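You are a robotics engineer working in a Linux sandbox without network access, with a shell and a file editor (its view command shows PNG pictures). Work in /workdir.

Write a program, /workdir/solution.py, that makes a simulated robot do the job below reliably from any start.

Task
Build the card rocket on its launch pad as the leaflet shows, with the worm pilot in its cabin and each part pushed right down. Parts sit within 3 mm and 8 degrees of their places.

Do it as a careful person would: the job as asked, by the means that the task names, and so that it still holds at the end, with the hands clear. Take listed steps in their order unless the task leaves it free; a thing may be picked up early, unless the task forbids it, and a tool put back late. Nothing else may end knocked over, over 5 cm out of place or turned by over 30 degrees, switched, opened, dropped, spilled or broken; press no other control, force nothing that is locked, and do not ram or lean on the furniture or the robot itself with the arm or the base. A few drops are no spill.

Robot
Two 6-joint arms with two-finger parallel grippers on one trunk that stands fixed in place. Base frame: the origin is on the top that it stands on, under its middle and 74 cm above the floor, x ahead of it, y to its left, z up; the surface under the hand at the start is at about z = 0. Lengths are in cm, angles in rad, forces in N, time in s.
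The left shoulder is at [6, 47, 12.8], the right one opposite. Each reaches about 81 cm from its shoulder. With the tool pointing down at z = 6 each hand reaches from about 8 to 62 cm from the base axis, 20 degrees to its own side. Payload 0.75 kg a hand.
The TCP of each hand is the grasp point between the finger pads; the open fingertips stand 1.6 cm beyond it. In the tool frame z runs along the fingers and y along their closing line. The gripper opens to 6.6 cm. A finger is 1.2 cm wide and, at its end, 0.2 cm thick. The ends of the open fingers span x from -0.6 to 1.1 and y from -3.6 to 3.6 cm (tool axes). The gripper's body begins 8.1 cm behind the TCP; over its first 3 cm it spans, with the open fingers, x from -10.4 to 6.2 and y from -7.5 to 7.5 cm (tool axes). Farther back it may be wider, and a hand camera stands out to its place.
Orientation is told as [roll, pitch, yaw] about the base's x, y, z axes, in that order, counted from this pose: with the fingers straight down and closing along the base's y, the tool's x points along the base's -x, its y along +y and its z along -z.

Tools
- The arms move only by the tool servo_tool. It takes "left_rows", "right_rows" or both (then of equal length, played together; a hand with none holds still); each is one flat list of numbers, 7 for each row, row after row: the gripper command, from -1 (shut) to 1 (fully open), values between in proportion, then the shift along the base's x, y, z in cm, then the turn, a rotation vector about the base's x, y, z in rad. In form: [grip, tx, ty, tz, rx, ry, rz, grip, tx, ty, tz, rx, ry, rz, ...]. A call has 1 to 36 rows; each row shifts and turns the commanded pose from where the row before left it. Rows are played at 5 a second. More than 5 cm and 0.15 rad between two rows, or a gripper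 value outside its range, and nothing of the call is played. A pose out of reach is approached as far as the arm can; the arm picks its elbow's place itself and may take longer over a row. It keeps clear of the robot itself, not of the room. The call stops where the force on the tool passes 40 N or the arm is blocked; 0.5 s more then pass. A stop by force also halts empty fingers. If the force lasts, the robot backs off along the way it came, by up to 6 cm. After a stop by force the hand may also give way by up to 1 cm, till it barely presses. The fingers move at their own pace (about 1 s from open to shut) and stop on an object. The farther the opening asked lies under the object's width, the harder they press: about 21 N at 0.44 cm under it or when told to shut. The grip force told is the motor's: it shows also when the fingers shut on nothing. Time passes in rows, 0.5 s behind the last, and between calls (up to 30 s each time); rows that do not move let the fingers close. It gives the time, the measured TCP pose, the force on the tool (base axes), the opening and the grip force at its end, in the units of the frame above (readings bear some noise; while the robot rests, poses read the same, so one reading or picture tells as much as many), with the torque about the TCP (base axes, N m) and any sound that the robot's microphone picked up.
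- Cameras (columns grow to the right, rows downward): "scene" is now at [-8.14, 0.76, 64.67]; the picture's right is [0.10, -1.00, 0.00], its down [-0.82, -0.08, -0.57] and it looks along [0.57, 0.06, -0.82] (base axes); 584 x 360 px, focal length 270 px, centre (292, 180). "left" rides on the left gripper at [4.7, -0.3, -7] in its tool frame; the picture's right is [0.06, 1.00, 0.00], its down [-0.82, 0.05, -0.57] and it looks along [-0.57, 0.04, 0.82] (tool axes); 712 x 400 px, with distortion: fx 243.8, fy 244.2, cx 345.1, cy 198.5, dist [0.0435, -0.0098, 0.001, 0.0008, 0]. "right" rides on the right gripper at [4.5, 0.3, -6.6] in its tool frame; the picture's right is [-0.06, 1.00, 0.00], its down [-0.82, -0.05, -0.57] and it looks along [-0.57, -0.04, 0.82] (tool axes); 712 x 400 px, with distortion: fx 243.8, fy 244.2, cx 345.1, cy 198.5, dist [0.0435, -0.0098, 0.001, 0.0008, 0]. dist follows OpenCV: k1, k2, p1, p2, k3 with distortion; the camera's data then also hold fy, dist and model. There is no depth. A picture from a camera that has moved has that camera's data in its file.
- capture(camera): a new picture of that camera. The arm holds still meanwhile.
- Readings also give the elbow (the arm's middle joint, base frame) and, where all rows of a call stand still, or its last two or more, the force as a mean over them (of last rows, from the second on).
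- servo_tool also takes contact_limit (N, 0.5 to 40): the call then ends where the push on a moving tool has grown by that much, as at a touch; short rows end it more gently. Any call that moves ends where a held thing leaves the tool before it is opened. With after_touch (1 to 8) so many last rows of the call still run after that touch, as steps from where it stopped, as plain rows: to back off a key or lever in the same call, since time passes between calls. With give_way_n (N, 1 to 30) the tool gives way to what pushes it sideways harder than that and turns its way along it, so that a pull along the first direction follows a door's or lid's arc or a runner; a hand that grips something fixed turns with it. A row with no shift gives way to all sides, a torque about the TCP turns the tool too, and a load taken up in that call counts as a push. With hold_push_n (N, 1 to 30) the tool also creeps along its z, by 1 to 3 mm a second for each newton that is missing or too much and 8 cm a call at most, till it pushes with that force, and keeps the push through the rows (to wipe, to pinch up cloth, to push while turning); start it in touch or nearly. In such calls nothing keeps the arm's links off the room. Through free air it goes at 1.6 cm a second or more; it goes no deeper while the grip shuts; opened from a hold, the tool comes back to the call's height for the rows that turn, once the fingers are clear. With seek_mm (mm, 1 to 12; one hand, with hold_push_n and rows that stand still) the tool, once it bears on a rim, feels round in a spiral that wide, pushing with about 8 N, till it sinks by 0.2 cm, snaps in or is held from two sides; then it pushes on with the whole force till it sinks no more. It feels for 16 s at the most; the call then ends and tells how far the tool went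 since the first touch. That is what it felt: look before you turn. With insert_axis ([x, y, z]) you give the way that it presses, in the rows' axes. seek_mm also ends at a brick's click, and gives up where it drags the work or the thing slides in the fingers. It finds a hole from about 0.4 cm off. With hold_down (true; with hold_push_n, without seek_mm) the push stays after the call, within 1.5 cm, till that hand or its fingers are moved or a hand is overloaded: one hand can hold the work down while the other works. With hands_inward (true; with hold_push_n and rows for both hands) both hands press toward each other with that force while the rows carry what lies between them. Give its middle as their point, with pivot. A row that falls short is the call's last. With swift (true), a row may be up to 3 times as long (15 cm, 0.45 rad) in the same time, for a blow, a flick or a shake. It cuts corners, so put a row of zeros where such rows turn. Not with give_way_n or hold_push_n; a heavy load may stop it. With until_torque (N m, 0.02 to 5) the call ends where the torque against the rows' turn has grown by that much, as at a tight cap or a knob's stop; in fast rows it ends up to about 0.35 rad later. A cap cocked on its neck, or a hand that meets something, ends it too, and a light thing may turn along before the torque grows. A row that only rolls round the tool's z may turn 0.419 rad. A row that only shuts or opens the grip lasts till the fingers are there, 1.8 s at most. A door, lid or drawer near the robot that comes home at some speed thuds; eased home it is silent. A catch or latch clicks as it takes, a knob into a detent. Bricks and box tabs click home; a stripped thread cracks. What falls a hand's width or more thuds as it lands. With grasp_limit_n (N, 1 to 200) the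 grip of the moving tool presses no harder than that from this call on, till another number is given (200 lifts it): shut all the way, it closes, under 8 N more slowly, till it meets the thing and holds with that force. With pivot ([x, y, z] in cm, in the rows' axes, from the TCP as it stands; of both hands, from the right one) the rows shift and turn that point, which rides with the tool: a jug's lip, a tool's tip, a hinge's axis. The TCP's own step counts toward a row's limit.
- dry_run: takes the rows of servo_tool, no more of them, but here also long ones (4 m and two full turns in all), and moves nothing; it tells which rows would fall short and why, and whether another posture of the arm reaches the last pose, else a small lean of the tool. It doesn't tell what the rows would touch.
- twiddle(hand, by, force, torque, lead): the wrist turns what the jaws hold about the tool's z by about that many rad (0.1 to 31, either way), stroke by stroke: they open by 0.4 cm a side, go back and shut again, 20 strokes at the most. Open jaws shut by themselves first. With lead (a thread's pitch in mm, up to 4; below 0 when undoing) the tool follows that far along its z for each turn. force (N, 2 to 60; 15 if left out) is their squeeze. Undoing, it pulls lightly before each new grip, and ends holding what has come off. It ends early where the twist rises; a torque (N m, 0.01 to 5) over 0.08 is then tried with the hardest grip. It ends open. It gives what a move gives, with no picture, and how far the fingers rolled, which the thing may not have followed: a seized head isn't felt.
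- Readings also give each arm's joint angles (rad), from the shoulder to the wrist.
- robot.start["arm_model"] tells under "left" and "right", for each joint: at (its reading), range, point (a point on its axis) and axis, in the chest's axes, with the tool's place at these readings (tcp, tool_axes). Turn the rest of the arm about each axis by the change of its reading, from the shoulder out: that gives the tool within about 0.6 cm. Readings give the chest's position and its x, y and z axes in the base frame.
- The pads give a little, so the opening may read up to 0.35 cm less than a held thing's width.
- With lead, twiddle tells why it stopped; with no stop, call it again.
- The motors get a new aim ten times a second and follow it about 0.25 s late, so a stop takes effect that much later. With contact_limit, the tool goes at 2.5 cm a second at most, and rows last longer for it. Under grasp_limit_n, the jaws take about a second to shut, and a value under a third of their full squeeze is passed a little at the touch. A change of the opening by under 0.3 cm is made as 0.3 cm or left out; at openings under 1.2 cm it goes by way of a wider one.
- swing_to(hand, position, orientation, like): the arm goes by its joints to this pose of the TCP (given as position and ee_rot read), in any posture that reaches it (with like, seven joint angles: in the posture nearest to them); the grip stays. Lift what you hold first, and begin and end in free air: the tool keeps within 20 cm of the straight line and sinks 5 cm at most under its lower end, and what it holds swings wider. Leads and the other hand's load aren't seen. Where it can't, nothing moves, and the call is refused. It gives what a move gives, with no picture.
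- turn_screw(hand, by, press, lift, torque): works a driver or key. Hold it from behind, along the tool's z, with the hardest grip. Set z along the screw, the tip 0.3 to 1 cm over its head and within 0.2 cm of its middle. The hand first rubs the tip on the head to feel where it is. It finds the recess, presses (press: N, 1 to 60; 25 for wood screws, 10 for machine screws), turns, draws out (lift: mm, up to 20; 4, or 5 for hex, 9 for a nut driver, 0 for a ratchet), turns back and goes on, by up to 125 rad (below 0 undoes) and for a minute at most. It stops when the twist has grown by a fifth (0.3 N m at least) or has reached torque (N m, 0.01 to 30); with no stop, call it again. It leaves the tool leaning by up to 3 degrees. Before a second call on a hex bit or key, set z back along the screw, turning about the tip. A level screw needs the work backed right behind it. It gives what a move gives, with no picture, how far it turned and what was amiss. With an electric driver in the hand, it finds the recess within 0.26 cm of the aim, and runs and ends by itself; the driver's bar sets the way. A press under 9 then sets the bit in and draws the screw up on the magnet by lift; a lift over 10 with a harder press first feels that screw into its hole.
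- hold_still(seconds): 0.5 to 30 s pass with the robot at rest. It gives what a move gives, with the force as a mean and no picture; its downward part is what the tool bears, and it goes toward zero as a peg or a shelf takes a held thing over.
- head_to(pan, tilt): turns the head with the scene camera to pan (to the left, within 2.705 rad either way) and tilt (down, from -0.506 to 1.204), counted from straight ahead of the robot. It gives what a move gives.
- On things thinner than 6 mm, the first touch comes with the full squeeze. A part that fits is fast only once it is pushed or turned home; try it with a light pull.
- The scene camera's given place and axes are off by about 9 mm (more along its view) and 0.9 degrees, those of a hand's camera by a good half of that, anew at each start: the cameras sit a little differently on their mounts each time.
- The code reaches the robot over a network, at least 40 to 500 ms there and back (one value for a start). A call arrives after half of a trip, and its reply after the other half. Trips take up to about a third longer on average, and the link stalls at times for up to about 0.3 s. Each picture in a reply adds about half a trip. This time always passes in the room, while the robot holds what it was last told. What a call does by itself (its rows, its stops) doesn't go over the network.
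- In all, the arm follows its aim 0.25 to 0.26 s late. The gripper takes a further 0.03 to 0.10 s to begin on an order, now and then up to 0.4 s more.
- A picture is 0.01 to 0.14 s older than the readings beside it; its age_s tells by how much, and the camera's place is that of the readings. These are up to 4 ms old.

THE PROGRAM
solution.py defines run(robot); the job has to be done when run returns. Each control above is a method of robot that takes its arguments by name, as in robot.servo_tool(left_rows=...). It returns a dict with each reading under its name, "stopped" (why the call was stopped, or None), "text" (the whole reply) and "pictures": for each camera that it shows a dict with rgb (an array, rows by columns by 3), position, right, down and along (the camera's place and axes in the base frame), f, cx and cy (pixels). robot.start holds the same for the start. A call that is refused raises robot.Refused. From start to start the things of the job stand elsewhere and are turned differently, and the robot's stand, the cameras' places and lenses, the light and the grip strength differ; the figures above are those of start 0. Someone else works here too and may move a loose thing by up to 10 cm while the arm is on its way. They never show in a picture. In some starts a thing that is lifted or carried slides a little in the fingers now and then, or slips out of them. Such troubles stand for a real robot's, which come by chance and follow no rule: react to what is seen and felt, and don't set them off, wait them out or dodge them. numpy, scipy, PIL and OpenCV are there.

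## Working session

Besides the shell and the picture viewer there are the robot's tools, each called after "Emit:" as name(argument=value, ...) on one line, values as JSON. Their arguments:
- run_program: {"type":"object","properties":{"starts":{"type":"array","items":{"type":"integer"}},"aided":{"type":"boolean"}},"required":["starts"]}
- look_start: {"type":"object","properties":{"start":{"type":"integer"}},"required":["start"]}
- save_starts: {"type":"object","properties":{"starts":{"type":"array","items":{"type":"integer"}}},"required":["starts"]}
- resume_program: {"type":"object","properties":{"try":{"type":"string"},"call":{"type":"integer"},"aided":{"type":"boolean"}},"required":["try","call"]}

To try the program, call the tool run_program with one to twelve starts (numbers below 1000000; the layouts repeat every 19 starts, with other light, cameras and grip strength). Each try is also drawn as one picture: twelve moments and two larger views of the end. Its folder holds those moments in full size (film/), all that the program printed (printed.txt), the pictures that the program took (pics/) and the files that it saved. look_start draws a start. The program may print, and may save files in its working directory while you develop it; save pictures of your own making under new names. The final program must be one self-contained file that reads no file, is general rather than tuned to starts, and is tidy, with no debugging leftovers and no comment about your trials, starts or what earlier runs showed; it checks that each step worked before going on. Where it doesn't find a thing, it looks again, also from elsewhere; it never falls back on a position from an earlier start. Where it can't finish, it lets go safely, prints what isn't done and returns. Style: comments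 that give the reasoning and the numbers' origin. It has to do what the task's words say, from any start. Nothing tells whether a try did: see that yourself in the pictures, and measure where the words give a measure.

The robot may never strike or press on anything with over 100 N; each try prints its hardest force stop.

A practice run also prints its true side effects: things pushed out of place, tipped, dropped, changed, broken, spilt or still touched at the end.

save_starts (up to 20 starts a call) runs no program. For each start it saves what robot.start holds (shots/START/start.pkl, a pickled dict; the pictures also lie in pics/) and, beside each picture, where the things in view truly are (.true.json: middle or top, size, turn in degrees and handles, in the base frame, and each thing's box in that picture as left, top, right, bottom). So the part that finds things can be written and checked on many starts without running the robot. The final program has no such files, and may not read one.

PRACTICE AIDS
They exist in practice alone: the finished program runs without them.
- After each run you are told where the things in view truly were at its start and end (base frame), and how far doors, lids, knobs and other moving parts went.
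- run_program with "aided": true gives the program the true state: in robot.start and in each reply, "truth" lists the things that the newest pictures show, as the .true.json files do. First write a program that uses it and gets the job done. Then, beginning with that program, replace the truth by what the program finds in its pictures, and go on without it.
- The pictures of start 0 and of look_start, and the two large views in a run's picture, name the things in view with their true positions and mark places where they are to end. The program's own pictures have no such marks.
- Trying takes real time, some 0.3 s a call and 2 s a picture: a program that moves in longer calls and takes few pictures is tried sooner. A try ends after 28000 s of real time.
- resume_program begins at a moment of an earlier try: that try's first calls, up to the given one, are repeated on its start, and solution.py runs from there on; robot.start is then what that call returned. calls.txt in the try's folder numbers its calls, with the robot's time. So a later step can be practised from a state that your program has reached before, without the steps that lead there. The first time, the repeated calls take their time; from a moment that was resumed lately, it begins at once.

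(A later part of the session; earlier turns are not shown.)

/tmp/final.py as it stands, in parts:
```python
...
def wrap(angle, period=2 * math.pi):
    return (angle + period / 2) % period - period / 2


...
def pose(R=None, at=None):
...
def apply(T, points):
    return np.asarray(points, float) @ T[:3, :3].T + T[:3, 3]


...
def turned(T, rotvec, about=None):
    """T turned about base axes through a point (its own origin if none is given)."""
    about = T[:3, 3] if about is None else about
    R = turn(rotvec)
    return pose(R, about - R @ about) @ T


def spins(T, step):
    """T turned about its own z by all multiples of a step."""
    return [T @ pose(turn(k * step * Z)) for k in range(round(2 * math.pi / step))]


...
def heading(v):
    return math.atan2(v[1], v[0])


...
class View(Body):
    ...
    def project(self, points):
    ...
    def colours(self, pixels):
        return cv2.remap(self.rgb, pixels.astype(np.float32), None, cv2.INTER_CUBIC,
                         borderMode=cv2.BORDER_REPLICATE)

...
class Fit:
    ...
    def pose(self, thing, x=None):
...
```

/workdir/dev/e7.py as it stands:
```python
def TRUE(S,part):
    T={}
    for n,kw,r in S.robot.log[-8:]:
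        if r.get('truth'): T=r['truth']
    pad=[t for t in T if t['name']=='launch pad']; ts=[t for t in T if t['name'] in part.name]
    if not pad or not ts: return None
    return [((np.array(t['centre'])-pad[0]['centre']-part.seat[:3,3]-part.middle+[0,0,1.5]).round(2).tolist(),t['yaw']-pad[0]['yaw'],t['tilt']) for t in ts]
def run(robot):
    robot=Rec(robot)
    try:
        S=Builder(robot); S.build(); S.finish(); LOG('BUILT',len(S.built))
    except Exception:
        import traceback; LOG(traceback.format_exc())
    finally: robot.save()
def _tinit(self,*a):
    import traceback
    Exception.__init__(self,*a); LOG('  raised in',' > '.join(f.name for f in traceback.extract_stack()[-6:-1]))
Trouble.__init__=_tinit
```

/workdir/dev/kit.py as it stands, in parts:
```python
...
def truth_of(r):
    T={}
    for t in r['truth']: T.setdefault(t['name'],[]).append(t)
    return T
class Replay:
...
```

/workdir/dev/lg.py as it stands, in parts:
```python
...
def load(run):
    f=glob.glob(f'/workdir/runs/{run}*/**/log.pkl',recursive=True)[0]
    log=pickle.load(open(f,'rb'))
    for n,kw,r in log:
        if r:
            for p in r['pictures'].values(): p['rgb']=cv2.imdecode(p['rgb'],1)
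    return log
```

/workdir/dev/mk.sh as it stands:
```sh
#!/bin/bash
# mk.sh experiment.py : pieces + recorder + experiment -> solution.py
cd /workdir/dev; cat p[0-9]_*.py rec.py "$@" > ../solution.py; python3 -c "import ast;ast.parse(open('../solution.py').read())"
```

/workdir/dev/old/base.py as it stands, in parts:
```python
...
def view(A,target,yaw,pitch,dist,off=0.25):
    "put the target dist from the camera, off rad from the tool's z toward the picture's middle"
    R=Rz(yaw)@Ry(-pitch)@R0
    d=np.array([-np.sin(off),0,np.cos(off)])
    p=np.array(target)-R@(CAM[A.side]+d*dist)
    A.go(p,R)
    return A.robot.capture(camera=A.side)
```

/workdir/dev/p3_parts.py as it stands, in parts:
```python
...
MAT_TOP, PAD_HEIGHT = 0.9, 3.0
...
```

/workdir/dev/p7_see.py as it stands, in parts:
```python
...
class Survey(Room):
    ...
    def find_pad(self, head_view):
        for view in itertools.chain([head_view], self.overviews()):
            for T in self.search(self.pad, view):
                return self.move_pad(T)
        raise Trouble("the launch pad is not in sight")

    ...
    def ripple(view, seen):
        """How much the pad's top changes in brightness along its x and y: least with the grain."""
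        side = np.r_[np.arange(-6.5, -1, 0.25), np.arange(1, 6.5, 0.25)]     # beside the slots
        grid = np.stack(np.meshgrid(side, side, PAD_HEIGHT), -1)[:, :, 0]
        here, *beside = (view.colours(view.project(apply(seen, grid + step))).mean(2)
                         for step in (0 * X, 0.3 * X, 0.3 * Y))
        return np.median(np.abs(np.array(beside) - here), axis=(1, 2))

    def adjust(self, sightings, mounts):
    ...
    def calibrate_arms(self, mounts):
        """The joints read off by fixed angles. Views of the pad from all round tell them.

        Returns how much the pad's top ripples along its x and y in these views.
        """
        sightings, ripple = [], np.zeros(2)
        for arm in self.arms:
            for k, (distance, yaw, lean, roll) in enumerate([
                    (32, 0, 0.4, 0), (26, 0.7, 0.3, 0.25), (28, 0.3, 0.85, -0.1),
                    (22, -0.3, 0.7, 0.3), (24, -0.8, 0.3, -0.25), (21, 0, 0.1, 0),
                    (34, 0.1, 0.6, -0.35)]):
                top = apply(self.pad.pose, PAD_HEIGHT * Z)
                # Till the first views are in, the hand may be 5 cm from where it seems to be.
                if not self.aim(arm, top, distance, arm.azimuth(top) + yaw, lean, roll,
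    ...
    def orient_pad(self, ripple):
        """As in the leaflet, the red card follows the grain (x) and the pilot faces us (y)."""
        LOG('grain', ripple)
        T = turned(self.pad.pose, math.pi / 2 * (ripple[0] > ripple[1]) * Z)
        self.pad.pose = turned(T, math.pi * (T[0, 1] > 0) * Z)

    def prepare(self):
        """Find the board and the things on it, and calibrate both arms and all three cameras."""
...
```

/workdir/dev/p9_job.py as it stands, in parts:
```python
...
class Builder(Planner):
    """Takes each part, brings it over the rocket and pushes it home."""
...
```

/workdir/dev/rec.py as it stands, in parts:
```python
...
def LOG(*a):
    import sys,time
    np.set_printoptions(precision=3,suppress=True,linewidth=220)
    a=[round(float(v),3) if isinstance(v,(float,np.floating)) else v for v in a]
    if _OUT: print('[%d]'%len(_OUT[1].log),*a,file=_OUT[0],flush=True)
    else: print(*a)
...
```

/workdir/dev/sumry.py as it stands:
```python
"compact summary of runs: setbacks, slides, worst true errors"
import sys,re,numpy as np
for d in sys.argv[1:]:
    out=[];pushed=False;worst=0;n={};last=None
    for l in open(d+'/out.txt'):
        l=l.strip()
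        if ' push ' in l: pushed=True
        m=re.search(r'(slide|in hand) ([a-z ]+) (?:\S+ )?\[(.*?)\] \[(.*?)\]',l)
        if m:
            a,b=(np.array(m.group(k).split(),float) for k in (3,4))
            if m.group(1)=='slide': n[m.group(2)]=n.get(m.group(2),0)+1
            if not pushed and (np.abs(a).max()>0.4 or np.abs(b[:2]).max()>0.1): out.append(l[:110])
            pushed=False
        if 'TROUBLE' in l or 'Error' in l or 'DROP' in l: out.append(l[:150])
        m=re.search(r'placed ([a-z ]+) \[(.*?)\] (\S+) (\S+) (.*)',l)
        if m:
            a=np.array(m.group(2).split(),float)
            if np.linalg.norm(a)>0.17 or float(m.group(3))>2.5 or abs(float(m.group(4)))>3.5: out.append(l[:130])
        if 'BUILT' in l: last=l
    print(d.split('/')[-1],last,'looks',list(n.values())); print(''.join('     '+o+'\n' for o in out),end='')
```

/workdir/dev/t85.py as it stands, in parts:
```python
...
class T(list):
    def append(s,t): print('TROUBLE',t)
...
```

```bash
cd /workdir/dev; python3 - <<'E'
s=open('p7_see.py').read()
def rep(old,new):
    global s
    assert s.count(old)==1,old
    s=s.replace(old,new)
rep('''        """How much the pad's top changes in brightness along its x and y: least with the grain."""
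        side = np.r_[np.arange(-6.5, -1, 0.25), np.arange(1, 6.5, 0.25)]     # beside the slots
        grid = np.stack(np.meshgrid(side, side, PAD_HEIGHT), -1)[:, :, 0]
        here, *beside = (view.colours(view.project(apply(seen, grid + step))).mean(2)
                         for step in (0 * X, 0.3 * X, 0.3 * Y))
        return np.median(np.abs(np.array(beside) - here), axis=(1, 2))
''','''        """How stripy the pad's top is 3 cm behind its middle, for each way that it may face."""
        side = np.r_[np.arange(-6.5, -1, 0.25), np.arange(1, 6.5, 0.25)]     # beside the slot
        strip = np.stack(np.meshgrid(side, np.linspace(-3.6, -2.4, 5), PAD_HEIGHT), -1)[:, :, 0]
        greys = [view.colours(view.project(apply(T, strip))).mean(2)
                 for T in spins(seen, math.pi / 2)]
        return np.median(np.abs(np.diff(greys, axis=1)), axis=(1, 2))
''')
rep('''        Returns how much the pad's top ripples along its x and y in these views.
        """
        sightings, ripple = [], np.zeros(2)''','''        Returns the sum of the pad's ripples in these views.
        """
        sightings, ripple = [], np.zeros(4)''')
rep('''        """As in the leaflet, the red card follows the grain (x) and the pilot faces us (y)."""
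        LOG('grain', ripple)
        T = turned(self.pad.pose, math.pi / 2 * (ripple[0] > ripple[1]) * Z)
        self.pad.pose = turned(T, math.pi * (T[0, 1] > 0) * Z)
''','''        """Turn the pad's y to its front, where the pilot faces in the leaflet.

        Only the wood tells that. Standing square before the leaflet, the pad has its grain from
        left to right, with close stripes behind the middle and a broad plain band in front.
        """
        LOG('grain', ripple)
        self.pad.pose = spins(self.pad.pose, math.pi / 2)[ripple.argmax()]
''')
open('p7_see.py','w').write(s)
E
cat > t93.py <<'E'
"front of the pad against the truth, on logged calibrations"
from kit import *
import kit,os
os.chdir('/tmp'); G=[]; kit.LOG=lambda *a:G.append(a[1]) if a[0]=='grain' else None
for name in sys.argv[1:]:
    log=load(name); S=Builder(Replay(log))
    try: S.prepare()
    except Exception as e: print(name,repr(e)); continue
    yaw=truth_of(log[0][2])['launch pad'][0]['yaw']
    print(name,G[-1],'ratio %.1f'%(np.sort(G[-1])[-1]/np.sort(G[-1])[-2]),'off',round(math.degrees(wrap(heading(S.pad.pose[:,0])+math.pi-math.radians(yaw)))),flush=True)
E
(timeout 570 python3 t93.py 032_start76{00,01,02,03,06,10,13,15,16,17} > /tmp/a.txt 2>&1 & timeout 570 python3 t93.py $(cd ../runs; ls -d 031_*) > /tmp/b.txt 2>&1; wait); cat /tmp/a.txt /tmp/b.txt; python3 fin.py /tmp/x.py
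```

```text
032_start7600 [ 24.21  128.946  25.192  60.263] ratio 2.1 off 0
032_start7601 [ 19.081  50.203  18.838 111.351] ratio 2.2 off 0
032_start7602 [130.527  24.289  60.929  25.021] ratio 2.1 off 0
032_start7603 [ 20.37  118.419  20.345  57.292] ratio 2.1 off 0
032_start7606 [123.611  24.552  59.508  23.686] ratio 2.1 off 1
032_start7610 [ 17.492 126.742  17.964  55.65 ] ratio 2.3 off 1
032_start7613 [ 22.525 129.07   22.301  57.691] ratio 2.2 off 0
032_start7615 [125.123  22.807  57.653  23.416] ratio 2.2 off 1
032_start7616 [ 17.105  55.115  17.608 127.608] ratio 2.3 off 0
032_start7617 [ 18.6    53.991  20.434 127.823] ratio 2.4 off 0
031_start3817 [ 19.489  61.655  21.493 153.36 ] ratio 2.5 off -1
031_start5703 [ 19.764 128.673  19.309  57.637] ratio 2.2 off 0
031_start5704 [122.745  28.184  61.889  29.012] ratio 2.0 off -1
031_start5708 [ 23.347 135.748  24.637  63.2  ] ratio 2.1 off 0
031_start5709 [ 19.903 138.501  19.912  58.946] ratio 2.3 off 1
031_start5710 [126.869  24.68   64.409  25.025] ratio 2.0 off 1
031_start5713 [ 18.079 133.326  18.055  56.946] ratio 2.3 off 0
031_start5714 [ 20.624 118.521  20.923  54.777] ratio 2.2 off 0
031_start5717 [ 22.354  56.238  23.082 130.381] ratio 2.3 off -1
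031_start5718 [ 15.075 134.251  16.707  54.565] ratio 2.5 off 0
1922 lines
```

```bash
cd /workdir/dev; ./mk.sh e7.py
```

```text
(no output)
```

Emit:
run_program(starts=[9501,9505,9516,9517,9520,9524,9535,9536,9543,9555], aided=true)

```text
start 9501: the program ran to its end; ended at 673 s after 470 calls; force stops 0; side effects: none; picture: runs/033_start9501/film.png
truly, at the start (base frame, cm): launch pad middle [31.9, -4.8, 2.4], turned 143.0 degrees; fin card middle [15.9, 0.9, 3.6], turned -80.0 degrees; fin card middle [18.7, -14.9, 3.6], turned -80.0 degrees; slit tube middle [22.5, 15.1, 4.5], turned 71.0 degrees; cabin deck middle [41.9, -19.4, 2.7], turned -80.0 degrees; worm pilot middle [24.8, -25.0, 3.4], turned 7.0 degrees; cabin tube middle [32.0, 16.7, 4.1], turned 160.0 degrees; nose cone middle [15.7, -23.0, 4.2], turned -3.0 degrees; rocket leaflet middle [53.6, -0.5, 14.2], turned -80.0 degrees; rocket project board middle [38.0, -3.3, 1.2], turned -80.0 degrees
truly, at the end (base frame, cm): launch pad middle [31.9, -4.8, 2.4], turned 143.0 degrees; fin card middle [31.9, -4.8, 5.4], turned -37.0 degrees; fin card middle [31.9, -4.8, 5.4], turned -127.0 degrees; slit tube middle [31.9, -4.8, 8.4], turned 53.0 degrees; cabin deck middle [31.9, -4.8, 12.3], turned -67.0 degrees; worm pilot middle [32.0, -4.8, 15.5], turned 142.0 degrees; cabin tube middle [31.9, -4.8, 16.2], turned 142.0 degrees; nose cone middle [31.9, -4.8, 21.5], turned -21.0 degrees; blue tape gun middle [26.4, 62.7, 2.9], turned 5.0 degrees; rocket project board middle [38.0, -3.3, 1.2], turned -80.0 degrees; rocket leaflet middle [53.6, -0.5, 14.2], turned -80.0 degrees
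The rocket is built.

start 9505: the program ran to its end; ended at 690 s after 499 calls; force stops 0; side effects: none; picture: runs/033_start9505/film.png
truly, at the start (base frame, cm): launch pad middle [37.5, -2.4, 2.4], turned 160.0 degrees; fin card middle [24.2, 9.4, 3.6], turned -96.0 degrees; fin card middle [22.6, -6.5, 3.6], turned -96.0 degrees; slit tube middle [46.0, 21.8, 4.5], turned 55.0 degrees; cabin deck middle [21.5, -17.3, 2.7], turned -79.0 degrees; worm pilot middle [32.6, -16.6, 3.4], turned -76.0 degrees; cabin tube middle [24.5, 21.4, 4.1], turned -114.0 degrees; nose cone middle [42.3, -20.7, 4.2], turned 144.0 degrees; rocket project board middle [44.3, -0.6, 1.2], turned -96.0 degrees; rocket leaflet middle [60.1, -2.1, 14.2], turned -96.0 degrees
truly, at the end (base frame, cm): launch pad middle [37.6, -2.5, 2.4], turned 160.0 degrees; fin card middle [37.6, -2.5, 5.4], turned -20.0 degrees; fin card middle [37.6, -2.5, 5.4], turned -110.0 degrees; slit tube middle [37.6, -2.5, 8.4], turned 70.0 degrees; cabin deck middle [37.6, -2.5, 12.3], turned -94.0 degrees; worm pilot middle [37.6, -2.5, 15.5], turned 154.0 degrees; cabin tube middle [37.6, -2.5, 16.2], turned -111.0 degrees; nose cone middle [37.7, -2.4, 21.5], turned 161.0 degrees; blue tape gun middle [31.4, 67.7, 2.9], turned 5.0 degrees; rocket project board middle [44.3, -0.6, 1.2], turned -96.0 degrees
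Setback: the cabin tube is no longer where it was.
The rocket is built.

start 9516: the program ran to its end; ended at 622 s after 485 calls; force stops 0; side effects: none; picture: runs/033_start9516/film.png
truly, at the start (base frame, cm): launch pad middle [27.7, -6.2, 2.4], turned 138.0 degrees; fin card middle [13.8, 2.5, 3.6], turned -88.0 degrees; fin card middle [14.4, -13.5, 3.6], turned -88.0 degrees; slit tube middle [30.9, 12.1, 4.5], turned 167.0 degrees; cabin deck middle [36.0, -26.3, 2.7], turned -125.0 degrees; worm pilot middle [18.4, -24.5, 3.4], turned 172.0 degrees; cabin tube middle [27.4, 24.1, 3.2], turned -50.0 degrees; nose cone middle [27.4, -24.6, 4.2], turned 4.0 degrees; rocket leaflet middle [50.9, -4.2, 14.2], turned -88.0 degrees; rocket project board middle [35.1, -4.8, 1.2], turned -88.0 degrees
truly, at the end (base frame, cm): launch pad middle [27.7, -6.2, 2.4], turned 137.0 degrees; fin card middle [27.7, -6.2, 5.4], turned -42.0 degrees; fin card middle [27.7, -6.2, 5.4], turned -133.0 degrees; slit tube middle [27.7, -6.2, 8.4], turned 137.0 degrees; cabin deck middle [27.7, -6.2, 12.3], turned -106.0 degrees; worm pilot middle [27.7, -6.2, 15.5], turned 138.0 degrees; cabin tube middle [27.7, -6.2, 16.2], turned -41.0 degrees; nose cone middle [27.7, -6.2, 21.5], turned 29.0 degrees; rocket project board middle [35.1, -4.8, 1.2], turned -88.0 degrees; rocket leaflet middle [50.9, -4.2, 14.2], turned -88.0 degrees; blue tape gun middle [21.4, 67.7, 2.9], turned 5.0 degrees
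The rocket is built.

start 9517: the program ran to its end; ended at 557 s after 400 calls; force stops 0; side effects: none; picture: runs/033_start9517/film.png
truly, at the start (base frame, cm): launch pad middle [34.9, 3.4, 2.4], turned 117.0 degrees; fin card middle [20.5, 9.0, 3.6], turned -92.0 degrees; fin card middle [19.9, -7.0, 3.6], turned -92.0 degrees; slit tube middle [32.3, 26.2, 4.0], turned -55.0 degrees; cabin deck middle [18.9, -19.1, 2.7], turned 128.0 degrees; worm pilot middle [30.8, -13.1, 3.4], turned 159.0 degrees; cabin tube middle [40.5, 18.8, 4.1], turned 29.0 degrees; nose cone middle [28.3, -24.3, 3.7], turned -84.0 degrees; rocket project board middle [41.2, 0.3, 1.2], turned -92.0 degrees; rocket leaflet middle [57.1, -0.3, 14.2], turned -92.0 degrees
truly, at the end (base frame, cm): launch pad middle [34.9, 3.4, 2.4], turned 117.0 degrees; fin card middle [34.9, 3.4, 5.4], turned -63.0 degrees; fin card middle [34.9, 3.4, 5.4], turned -153.0 degrees; slit tube middle [34.9, 3.4, 8.4], turned -153.0 degrees; cabin deck middle [34.9, 3.4, 12.3], turned 125.0 degrees; worm pilot middle [34.9, 3.4, 15.5], turned 117.0 degrees; cabin tube middle [34.9, 3.4, 16.2], turned 26.0 degrees; nose cone middle [34.8, 3.4, 21.5], turned 34.0 degrees; blue tape gun middle [26.4, 67.7, 2.9], turned 5.0 degrees; rocket project board middle [41.2, 0.3, 1.2], turned -92.0 degrees
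The rocket is built.

start 9520: the program ran to its end; ended at 519 s after 415 calls; force stops 0; side effects: none; picture: runs/033_start9520/film.png
truly, at the start (base frame, cm): launch pad middle [31.9, -4.8, 2.4], turned 143.0 degrees; fin card middle [15.9, 0.9, 3.6], turned -80.0 degrees; fin card middle [18.7, -14.9, 3.6], turned -80.0 degrees; slit tube middle [22.5, 15.1, 4.5], turned 71.0 degrees; cabin deck middle [41.9, -19.4, 2.7], turned -80.0 degrees; worm pilot middle [24.8, -25.0, 3.4], turned 7.0 degrees; cabin tube middle [32.0, 16.7, 4.1], turned 160.0 degrees; nose cone middle [15.7, -23.0, 4.2], turned -3.0 degrees; rocket leaflet middle [53.6, -0.5, 14.2], turned -80.0 degrees; rocket project board middle [38.0, -3.3, 1.2], turned -80.0 degrees
truly, at the end (base frame, cm): launch pad middle [31.9, -4.8, 2.4], turned 143.0 degrees; fin card middle [31.9, -4.8, 5.4], turned -37.0 degrees; fin card middle [31.9, -4.8, 5.4], turned -127.0 degrees; slit tube middle [31.9, -4.9, 8.4], turned 53.0 degrees; cabin deck middle [31.8, -4.9, 12.3], turned -67.0 degrees; worm pilot middle [31.9, -5.0, 15.5], turned 143.0 degrees; cabin tube middle [31.9, -4.9, 16.2], turned 143.0 degrees; nose cone middle [31.8, -5.0, 21.5], turned -21.0 degrees; rocket project board middle [38.0, -3.3, 1.2], turned -80.0 degrees; rocket leaflet middle [53.6, -0.5, 14.2], turned -80.0 degrees
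The rocket is built.

start 9524: the program ran to its end; ended at 547 s after 415 calls; force stops 0; side effects: none; picture: runs/033_start9524/film.png
truly, at the start (base frame, cm): launch pad middle [37.5, -2.3, 2.4], turned 160.0 degrees; fin card middle [24.2, 9.4, 3.6], turned -96.0 degrees; fin card middle [22.6, -6.5, 3.6], turned -96.0 degrees; slit tube middle [46.0, 21.9, 4.5], turned 55.0 degrees; cabin deck middle [21.5, -17.3, 2.7], turned -79.0 degrees; worm pilot middle [32.6, -16.5, 3.4], turned -76.0 degrees; cabin tube middle [24.5, 21.4, 4.1], turned -114.0 degrees; nose cone middle [42.3, -20.7, 4.2], turned 144.0 degrees; rocket project board middle [44.3, -0.6, 1.2], turned -96.0 degrees; rocket leaflet middle [60.1, -2.1, 14.2], turned -96.0 degrees
truly, at the end (base frame, cm): launch pad middle [37.5, -2.4, 2.4], turned 160.0 degrees; fin card middle [37.5, -2.4, 5.4], turned -20.0 degrees; fin card middle [37.4, -2.4, 5.4], turned -110.0 degrees; slit tube middle [37.4, -2.4, 8.4], turned 70.0 degrees; cabin deck middle [37.4, -2.5, 12.3], turned -94.0 degrees; worm pilot middle [37.4, -2.5, 15.5], turned 160.0 degrees; cabin tube middle [37.4, -2.5, 16.2], turned -111.0 degrees; nose cone middle [37.4, -2.5, 21.5], turned 159.0 degrees; blue tape gun middle [31.3, 67.7, 2.9], turned 5.0 degrees; rocket project board middle [44.3, -0.6, 1.2], turned -96.0 degrees
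The rocket is built.

start 9535: the program ran to its end; ended at 763 s after 533 calls; force stops 1, the hardest at 40 N; side effects: none; picture: runs/033_start9535/film.png
truly, at the start (base frame, cm): launch pad middle [27.7, -6.2, 2.4], turned 138.0 degrees; fin card middle [13.8, 2.5, 3.6], turned -88.0 degrees; fin card middle [14.4, -13.5, 3.6], turned -88.0 degrees; slit tube middle [30.9, 12.1, 4.5], turned 167.0 degrees; cabin deck middle [36.0, -26.3, 2.7], turned -125.0 degrees; worm pilot middle [18.4, -24.5, 3.4], turned 172.0 degrees; cabin tube middle [27.4, 24.2, 3.2], turned -50.0 degrees; nose cone middle [27.4, -24.5, 4.2], turned 4.0 degrees; rocket leaflet middle [50.9, -4.2, 14.2], turned -88.0 degrees; rocket project board middle [35.1, -4.8, 1.2], turned -88.0 degrees
truly, at the end (base frame, cm): launch pad middle [27.7, -6.2, 2.4], turned 137.0 degrees; fin card middle [27.7, -6.2, 5.4], turned -43.0 degrees; fin card middle [27.7, -6.2, 5.4], turned -133.0 degrees; slit tube middle [27.7, -6.2, 8.4], turned 137.0 degrees; cabin deck middle [27.7, -6.2, 12.3], turned -81.0 degrees; worm pilot middle [27.6, -6.2, 15.5], turned 137.0 degrees; cabin tube middle [27.7, -6.2, 16.2], turned -43.0 degrees; nose cone middle [27.7, -6.1, 21.5], turned 25.0 degrees; rocket project board middle [35.1, -4.7, 1.2], turned -88.0 degrees; rocket leaflet middle [50.9, -4.2, 14.2], turned -88.0 degrees; blue tape gun middle [21.3, 67.7, 2.9], turned 5.0 degrees
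Setback: the left arm stopped (stopped in row 1 (left hand): the force on the tool passed its limit at 40 N (the readings are from after the stop); the commanded pose is now the measured one).
The rocket is built.

start 9536: the program ran to its end; ended at 526 s after 392 calls; force stops 0; side effects: none; picture: runs/033_start9536/film.png
truly, at the start (base frame, cm): launch pad middle [34.9, 3.4, 2.4], turned 117.0 degrees; fin card middle [20.5, 9.0, 3.6], turned -92.0 degrees; fin card middle [19.9, -7.0, 3.6], turned -92.0 degrees; slit tube middle [32.3, 26.2, 4.0], turned -55.0 degrees; cabin deck middle [18.9, -19.1, 2.7], turned 128.0 degrees; worm pilot middle [30.8, -13.1, 3.4], turned 159.0 degrees; cabin tube middle [40.5, 18.8, 4.1], turned 29.0 degrees; nose cone middle [28.3, -24.3, 3.7], turned -84.0 degrees; rocket project board middle [41.2, 0.3, 1.2], turned -92.0 degrees; rocket leaflet middle [57.1, -0.3, 14.2], turned -92.0 degrees
truly, at the end (base frame, cm): launch pad middle [34.9, 3.4, 2.4], turned 117.0 degrees; fin card middle [34.9, 3.4, 5.4], turned -63.0 degrees; fin card middle [34.9, 3.4, 5.4], turned -153.0 degrees; slit tube middle [34.9, 3.4, 8.4], turned -153.0 degrees; cabin deck middle [35.0, 3.4, 12.3], turned 126.0 degrees; worm pilot middle [35.0, 3.4, 15.5], turned 117.0 degrees; cabin tube middle [35.0, 3.4, 16.2], turned 26.0 degrees; nose cone middle [35.0, 3.4, 21.5], turned 34.0 degrees; blue tape gun middle [26.4, 67.7, 2.9], turned 5.0 degrees; rocket project board middle [41.2, 0.3, 1.2], turned -92.0 degrees
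The rocket is built.

start 9543: the program ran to its end; ended at 604 s after 447 calls; force stops 0; side effects: none; picture: runs/033_start9543/film.png
truly, at the start (base frame, cm): launch pad middle [37.5, -2.4, 2.4], turned 160.0 degrees; fin card middle [24.2, 9.4, 3.6], turned -96.0 degrees; fin card middle [22.6, -6.5, 3.6], turned -96.0 degrees; slit tube middle [46.0, 21.8, 4.5], turned 55.0 degrees; cabin deck middle [21.5, -17.3, 2.7], turned -79.0 degrees; worm pilot middle [32.6, -16.6, 3.4], turned -76.0 degrees; cabin tube middle [24.5, 21.4, 4.1], turned -114.0 degrees; nose cone middle [42.3, -20.7, 4.2], turned 144.0 degrees; rocket project board middle [44.3, -0.6, 1.2], turned -96.0 degrees; rocket leaflet middle [60.1, -2.1, 14.2], turned -96.0 degrees
truly, at the end (base frame, cm): launch pad middle [37.5, -2.3, 2.4], turned 160.0 degrees; fin card middle [37.5, -2.3, 5.4], turned -20.0 degrees; fin card middle [37.5, -2.3, 5.4], turned -110.0 degrees; slit tube middle [37.5, -2.3, 8.4], turned 71.0 degrees; cabin deck middle [37.5, -2.3, 12.3], turned -93.0 degrees; worm pilot middle [37.5, -2.3, 15.5], turned 161.0 degrees; cabin tube middle [37.5, -2.3, 16.2], turned -109.0 degrees; nose cone middle [37.5, -2.3, 21.5], turned 159.0 degrees; blue tape gun middle [31.4, 67.7, 2.9], turned 5.0 degrees; rocket project board middle [44.3, -0.6, 1.2], turned -96.0 degrees
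The rocket is built.

start 9555: the program ran to its end; ended at 605 s after 430 calls; force stops 0; side effects: none; picture: runs/033_start9555/film.png
truly, at the start (base frame, cm): launch pad middle [34.9, 3.4, 2.4], turned 117.0 degrees; fin card middle [20.5, 9.0, 3.6], turned -92.0 degrees; fin card middle [19.9, -7.0, 3.6], turned -92.0 degrees; slit tube middle [32.3, 26.2, 4.0], turned -55.0 degrees; cabin deck middle [18.9, -19.1, 2.7], turned 128.0 degrees; worm pilot middle [30.8, -13.1, 3.4], turned 159.0 degrees; cabin tube middle [40.5, 18.8, 4.1], turned 29.0 degrees; nose cone middle [28.3, -24.3, 3.7], turned -84.0 degrees; rocket project board middle [41.2, 0.3, 1.2], turned -92.0 degrees; rocket leaflet middle [57.1, -0.3, 14.2], turned -92.0 degrees
truly, at the end (base frame, cm): launch pad middle [34.9, 3.4, 2.4], turned 117.0 degrees; fin card middle [34.9, 3.5, 5.4], turned -63.0 degrees; fin card middle [34.9, 3.5, 5.4], turned -153.0 degrees; slit tube middle [35.0, 3.4, 8.4], turned -153.0 degrees; cabin deck middle [35.0, 3.5, 12.3], turned 123.0 degrees; worm pilot middle [35.0, 3.5, 15.5], turned 114.0 degrees; cabin tube middle [35.0, 3.5, 16.2], turned 26.0 degrees; nose cone middle [35.0, 3.5, 21.5], turned 34.0 degrees; blue tape gun middle [26.3, 67.7, 2.9], turned 5.0 degrees; rocket project board middle [41.2, 0.3, 1.2], turned -92.0 degrees
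The rocket is built.
```

```bash
cd /workdir; python3 dev/sumry.py runs/033_* | cut -c1-220; grep -n -B28 -A22 "raised in" runs/033_start9535/out.txt | cut -c1-230
```

```text
033_start9501 [471] BUILT 7 looks [3, 3, 3, 3, 3, 4, 3]
033_start9505 [500] BUILT 7 looks [3, 3, 4, 3, 3, 3, 3]
     [332] TROUBLE the cabin tube is no longer where it was
033_start9516 [486] BUILT 7 looks [3, 5, 3, 3, 3, 4, 3]
     [110] slide orange fin card [ 0.047 -0.012  0.448] [-0.006 -0.082 -0.002]
     [143] slide orange fin card [ 0.374 -0.055  0.794] [ 0.003 -0.017  0.001]
033_start9517 [401] BUILT 7 looks [3, 3, 3, 3, 3, 3, 3]
     [268] in hand worm pilot 0.542 [-0.191  0.01  -0.139] [ 0.014 -0.185 -0.033] 1.99
     [271] in hand worm pilot 0.627 [ 0.258 -0.013  0.028] [-0.011  0.191  0.03 ] 1.99
033_start9520 [416] BUILT 7 looks [3, 3, 3, 3, 3, 3, 3]
033_start9524 [416] BUILT 7 looks [3, 3, 3, 2, 3, 3, 3]
033_start9535 [534] BUILT 7 looks [3, 3, 3, 3, 3, 3, 4]
     [171] TROUBLE the left arm stopped (stopped in row 1 (left hand): the force on the tool passed its limit at 40 N (the readings are from after the stop
033_start9536 [393] BUILT 7 looks [3, 3, 3, 3, 3, 3, 3]
033_start9543 [448] BUILT 7 looks [4, 3, 3, 3, 5, 4, 3]
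033_start9555 [431] BUILT 7 looks [3, 3, 3, 4, 3, 3, 4]
124-[140] push 0 [-0.017 -0.001 -0.467] [-0.007 -0.    -0.006] [1.5 2.4 3.6]
125-[141] push 0 [-0.043 -0.021 -0.056] [-0.007  0.    -0.006] [1.1 2.1 4.4]
126-[142] push 1 [-0.014 -0.001  0.021] [-0.007 -0.    -0.006] [-1.  -2.5  7. ]
127-[145] measure 0.87/365 0.96/194 0.91/129 0.83/82 0.62/80 0.61/38 pad [-0.031 -0.054  0.008 -0.001  0.002  0.   ] part [-0.041 -0.032  0.041 -0.003  0.003 -0.001] side [-0.057 -0.001 -0.03 ]
128-[145] measure 0.87/365 0.96/194 0.91/128 0.85/81 0.59/74 0.55/38 pad [-0.032 -0.053  0.007 -0.001  0.002  0.   ] part [-0.113 -0.116  0.544  0.01  -0.005 -0.002] side [-0.066  0.003 -0.036]
129-[145] measure 0.99/319 0.95/194 0.93/116 0.77/79 0.48/102 0.44/41 pad [-0.033 -0.053  0.007 -0.001  0.002  0.   ] part [ 0.284  0.574  0.103  0.082 -0.042 -0.015] side [-0.075  0.007 -0.042]
130-[145] measure 0.86/365 0.96/192 0.89/133 0.84/83 0.52/63 0.46/28 pad [-0.03  -0.054  0.008 -0.001  0.002  0.   ] part [-0.425 -0.436 -0.131 -0.047  0.058  0.007] side [-0.044 -0.006 -0.022]
131-[145] measure 0.86/366 0.96/195 0.92/128 0.83/82 0.61/84 0.67/36 pad [-0.031 -0.054  0.008 -0.001  0.002  0.   ] part [ 0.018  0.032 -0.479 -0.015  0.011 -0.001] side [-0.056 -0.    -0.03 ]
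132-[145] measure 0.87/359 0.96/194 0.88/130 0.81/83 0.60/84 0.59/37 pad [-0.031 -0.054  0.008 -0.001  0.002  0.   ] part [-0.061 -0.061 -0.579 -0.016  0.012 -0.001] side [-0.056 -0.002 -0.028]
133-[145] measure 0.98/318 0.96/193 0.91/116 0.79/78 0.58/107 0.50/64 pad [-0.032 -0.053  0.008 -0.001  0.002  0.   ] part [-0.046  0.217 -0.445  0.008  0.024 -0.004] side [-0.061  0.003 -0.036]
134-[145] slide orange fin card [-0.006  0.011 -0.11 ] [0.002 0.019 0.001]
135-[145] off [ 0.017  0.001 -0.093] [ 0.009 -0.01  -0.005]
136-[149] measure 0.80/288 0.96/195 0.90/88 0.67/115 0.44/117 0.77/62 pad [-0.014  0.021  0.028 -0.    -0.     0.   ] part [-0.032  0.006  0.029  0.    -0.002  0.001] side [-0.103  0.011  0.008]
137-[149] measure 0.80/275 0.96/195 0.88/86 0.67/116 0.39/119 0.74/62 pad [-0.014  0.022  0.028 -0.001 -0.    -0.   ] part [-0.01   0.033 -0.07   0.012 -0.013  0.   ] side [-0.102  0.013  0.003]
138-[149] measure 0.88/239 0.85/215 0.88/84 0.68/95 0.39/127 0.09/96 pad [-0.025  0.021  0.027 -0.007 -0.007 -0.002] part [-0.067  0.058  0.136 -0.013 -0.007 -0.005] side [-0.141  0.069 -0.081]
139-[149] measure 0.89/237 0.83/224 0.85/79 0.69/83 0.46/144 0.00/75 pad [-0.029  0.016  0.027 -0.007 -0.007 -0.001] part [-0.129  0.022 -0.027 -0.004 -0.014 -0.004] side [-0.159  0.067 -0.086]
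140-[149] placed orange fin card [-0.027  0.005  0.001] 0.096 0.072 [([0.0, 0.0, 0.0], -180.0, 0), ([0.0, 0.0, 0.0], -270.0, 0)]
141-[152]   there launch pad 0.816 [ 0.009 -0.015  0.   ]
142-[152]   there slit tube 0.817 [0.194 0.074 0.187]
143-[152]   there cabin deck 0.786 [-0.044  0.239 -0.186]
144-[152]   there worm pilot 0.739 [ 0.089  0.343 -0.098]
145-[152]   there cabin tube 0.855 [ 0.326 -0.248  0.079]
146-[152]   there nose cone 1.0 [-0.033  0.404 -0.034]
147-[155] inspect slit tube 0.916 [30.614 12.139  4.513] 0.127
148-[157] inspect slit tube 0.9 [30.594 12.165  4.55 ] 0.148
149-[157] spin slit tube 73.174 [6, 6, 3, 2, 1, 6, 6, 3, -5, 0, 8, 12, 46, 79, 36, 43]
150-[157] plan slit tube left 0.024 put [ 0.092 -0.281 -0.955] [-0.296  0.908 -0.296] at [27.397 -6.169  4.8  ]
151-[160] hover 0.919 [-0.007 -0.018  0.006 -0.    -0.001  0.035]
152:[171]   raised in advance > pick > settle > steer > play
153-[171] TROUBLE the left arm stopped (stopped in row 1 (left hand): the force on the tool passed its limit at 40 N (the readings are from after the stop); the commanded pose is now the measured one)
154-[177]   there launch pad 0.809 [ 0.012 -0.015  0.   ]
155-[177]   there slit tube 0.0 [-0.052 -0.008 -0.012]
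156-[177]   there cabin deck 0.839 [-0.05   0.226 -0.197]
157-[177]   there worm pilot 0.609 [ 0.076  0.34  -0.092]
158-[177]   there cabin tube 0.887 [ 0.331 -0.249  0.086]
159-[177]   there nose cone 1.0 [ 0.001  0.365 -0.053]
160-[177]   spot slit tube [28.  13.   3.3] 0.852 [24.551 11.811  5.39 ]
161-[180] inspect slit tube 0.947 [25.071 11.863  4.558] 0.253
162-[182] inspect slit tube 0.934 [25.092 11.869  4.54 ] 0.17
163-[182] spin slit tube 58.002 [7, 10, 7, 9, 10, 11, 2, -3, 3, 6, 7, 46, 33, 66, 46, 5]
164-[182] plan slit tube left 0.034 put [ 0.    -0.296 -0.955] [-0.     0.955 -0.296] at [27.397 -6.169  4.8  ]
165-[185] hover 0.926 [-0.011  0.005  0.015 -0.    -0.    -0.011]
166-[197] settled [-0.001  0.005  0.362] [ 0.008 -0.001 -0.008]
167-[198] took [-0.073  0.196  0.303] 4.64
168-[200] in hand slit tube 0.82 [-0.223  0.001  0.133] [-0.012 -0.002 -0.012] 4.64
169-[202] in hand slit tube 0.793 [-0.005  0.004  0.006] [0.001 0.001 0.001] 4.64
170-[206] measure 0.84/212 0.86/168 1.00/28 0.76/42 0.78/303 0.91/151 pad [ 0.066 -0.045 -0.037  0.001 -0.002  0.002] part [ 0.001 -0.013  0.002 -0.002 -0.     0.   ] side [ 0.003 -0.038 -0.166]
171-[206] slide slit tube [-0.002 -0.    -0.002] [-0.    -0.002 -0.   ]
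172-[206] off [ 0.383  0.115 -3.883] [-0.02  -0.014  0.002]
173-[217] settled [ 0.081  0.064 -0.016] [ 0.011  0.014 -0.001]
174-[219] measure 0.85/204 0.87/166 0.86/29 0.60/40 0.80/305 0.91/151 pad [-0.025 -0.006 -0.019  0.004 -0.001 -0.001] part [-0.025  0.032  0.013  0.002  0.004 -0.012] side [-0.008 -0.101 -0.151]
```

```bash
cd /workdir; grep -n "worm" runs/033_start9505/out.txt | cut -c1-250; echo; grep "placed" runs/033_start9520/out.txt | cut -c1-200; echo; grep -h "placed worm" runs/03[123]_*/out.txt | cut -c1-200
```

```text
14:[4]   spot worm pilot [ 32.  -16.    3.3] 0.7 [ 32.811 -16.199   3.328]
46:[36]   there worm pilot 0.5 [0.102 0.152 0.03 ]
49:[36]   spot worm pilot [ 32.  -16.    3.3] 0.571 [ 32.578 -16.175   3.599]
91:[89]   there worm pilot 0.667 [ 0.02  -0.037  0.006]
156:[157]   there worm pilot 0.632 [-0.027 -0.049 -0.017]
226:[226]   there worm pilot 0.619 [-0.074 -0.055 -0.026]
270:[276]   there worm pilot 0.75 [ 0.094 -0.118  0.059]
273:[279] inspect worm pilot 0.744 [ 32.868 -16.196   3.504] 1.535
274:[281] inspect worm pilot 0.685 [ 32.856 -16.113   3.45 ] 0.967
275:[281] spin worm pilot 18.474 [-2, -1, 0, 0, 0, 0, 0, 0, 0, 0, -1, -1, -2, -2, -2, -3, -4, -2, 10, 5, -6, -8, -4, 17, 13, -9, -11, -10, 3, 0, -9, -10, -10, -8, -7, -6, -6, -6, -4, -2, -2, -2]
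276:[283] spin worm pilot 32.641 [29, 28, -14, -20, -15, 3, 6, -14, -15, -12, -11, -8, -8, -7, -5, -4, -2, -2, -2, -2, 0, 0, 0, 0, 0, 0, 0, 0, 0, -2, -3, -3, -4, -5, -7, -11, -6, 15, 11, -14, -18, -8]
277:[283] plan worm pilot right 0.424 put [ 0.051  0.192 -0.98 ] [0.25  0.948 0.199] at [37.828 -2.041 13.   ]
281:[294] in hand worm pilot 0.728 [0.023 0.006 0.068] [-0.016 -0.003  0.024] 1.98
282:[296] in hand worm pilot 0.779 [-0.008 -0.023  0.008] [0.009 0.027 0.031] 1.98
290:[300] slide worm pilot [ 0.017  0.002 -0.031] [ 0.    -0.002 -0.002]
300:[306] slide worm pilot [ 0.01  -0.003 -0.005] [-0.003  0.001  0.004]
317:[317] slide worm pilot [ 0.03  -0.007  0.017] [0.006 0.01  0.001]
323:[321] placed worm pilot [-0.029  0.054 -0.032] 0.335 -1.44 [([-0.1, -0.1, 0.01], -1.0, 0)]

[86] placed red fin card [0.044 0.089 0.022] 0.647 -0.159 [([0.0, 0.0, 0.0], -180.0, 0), ([-13.2, -10.1, -1.8], -223.0, 0)]
[147] placed orange fin card [-0.013  0.006  0.006] 0.203 -0.049 [([-0.1, 0.0, 0.0], -180.0, 0), ([-0.1, 0.0, 0.0], -271.0, 0)]
[209] placed slit tube [-0.008 -0.006 -0.007] 0.179 -0.096 [([0.0, 0.0, 0.0], -90.0, 0)]
[265] placed cabin deck [-0.01  -0.018 -0.01 ] 0.38 -0.0 [([0.0, 0.0, -0.05], -210.0, 0)]
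[312] placed worm pilot [ 0.012 -0.039 -0.025] 0.198 -0.353 [([0.0, -0.1, 0.01], 0.0, 0)]
[370] placed cabin tube [ 0.005 -0.022 -0.006] 0.286 -0.018 [([0.0, -0.1, -0.0], 0.0, 0)]
[414] placed nose cone [ 0.004 -0.023 -0.019] 0.459 0.0 [([-0.1, -0.2, 0.0], -164.0, 0)]

[335] placed worm pilot [-0.059 -0.066 -0.065] 1.037 1.771 [([0.1, 0.1, 0.01], -180.0, 0)]
[324] placed worm pilot [ 0.054  0.013 -0.037] 0.305 0.339 [([-0.1, 0.0, 0.01], 1.0, 0)]
[336] placed worm pilot [ 0.014  0.009 -0.015] 0.093 0.874 [([0.1, 0.0, 0.01], -1.0, 0)]
[362] placed worm pilot [ 0.064 -0.01  -0.053] 1.729 0.572 [([-0.1, 0.0, 0.01], 0.0, 0)]
[389] placed worm pilot [-0.043 -0.033 -0.054] 0.604 1.31 [([0.2, 0.1, 0.01], 0.0, 0)]
[301] placed worm pilot [ 0.06  -0.043 -0.071] 0.967 -0.145 [([0.0, 0.0, 0.01], 0.0, 0)]
[380] placed worm pilot [-0.005 -0.001 -0.08 ] 0.154 -0.86 [([0.1, 0.0, 0.01], -1.0, 0)]
[313] placed worm pilot [ 0.072  0.022 -0.061] 1.274 0.439 [([0.0, 0.0, 0.01], 1.0, 0)]
[317] placed worm pilot [ 0.01   0.015 -0.065] 0.795 0.483 [([0.1, 0.0, 0.01], -180.0, 0)]
[317] placed worm pilot [ 0.06  -0.081 -0.027] 0.238 1.098 [([0.0, 0.2, 0.01], 0.0, 0)]
[322] placed worm pilot [ 0.075 -0.041 -0.051] 1.153 1.721 [([0.0, 0.0, 0.01], 1.0, 0)]
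[299] placed worm pilot [-0.032  0.031 -0.072] 0.718 0.438 [([0.0, 0.0, 0.01], -182.0, 0)]
[327] placed worm pilot [ 0.028 -0.05  -0.034] 0.315 0.617 [([0.1, 0.2, 0.01], 0.0, 0)]
[305] placed worm pilot [-0.045  0.024 -0.061] 0.51 -0.123 [([0.2, 0.0, 0.01], -1.0, 0)]
[323] placed worm pilot [-0.063 -0.048 -0.068] 0.504 1.863 [([0.1, 0.0, 0.01], 1.0, 0)]
[304] placed worm pilot [ 0.058  0.014 -0.06 ] 1.217 -0.958 [([-0.2, 0.0, 0.01], -1.0, 0)]
[356] placed worm pilot [-0.049 -0.    -0.043] 0.632 0.361 [([0.2, 0.1, 0.01], 0.0, 0)]
[289] placed worm pilot [ 0.021 -0.067 -0.037] 0.13 0.343 [([0.0, 0.1, 0.01], 1.0, 0)]
[317] placed worm pilot [ 0.066  0.016 -0.084] 1.115 -0.123 [([0.0, -0.1, 0.01], -180.0, 0)]
[305] placed worm pilot [-0.036 -0.062 -0.088] 0.6 0.389 [([0.1, 0.1, 0.01], -181.0, 0)]
[338] placed worm pilot [ 0.074  0.007 -0.042] 0.235 -1.982 [([0.0, 0.1, 0.01], -2.0, 0)]
[321] placed worm pilot [-0.029  0.054 -0.032] 0.335 -1.44 [([-0.1, -0.1, 0.01], -1.0, 0)]
[334] placed worm pilot [ 0.032 -0.008 -0.084] 1.477 -1.847 [([0.0, -0.2, 0.01], -1.0, 0)]
[295] placed worm pilot [ 0.019 -0.002 -0.023] 0.359 0.135 [([0.1, 0.0, 0.01], -1.0, 0)]
[312] placed worm pilot [ 0.012 -0.039 -0.025] 0.198 -0.353 [([0.0, -0.1, 0.01], 0.0, 0)]
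[310] placed worm pilot [ 0.001  0.01  -0.04 ] 0.358 -0.539 [([-0.1, -0.1, 0.01], 0.0, 0)]
[360] placed worm pilot [ 0.053  0.089 -0.048] 0.744 -2.168 [([-0.1, 0.1, 0.01], 0.0, 0)]
[298] placed worm pilot [ 0.007  0.053 -0.018] 0.235 -0.709 [([0.1, 0.1, 0.01], 0.0, 0)]
[319] placed worm pilot [ 0.018  0.053 -0.058] 1.286 -0.792 [([0.1, -0.2, 0.01], 1.0, 0)]
[311] placed worm pilot [-0.001  0.065 -0.022] 1.188 -0.625 [([0.0, 0.1, 0.01], -1.0, 0)]
```

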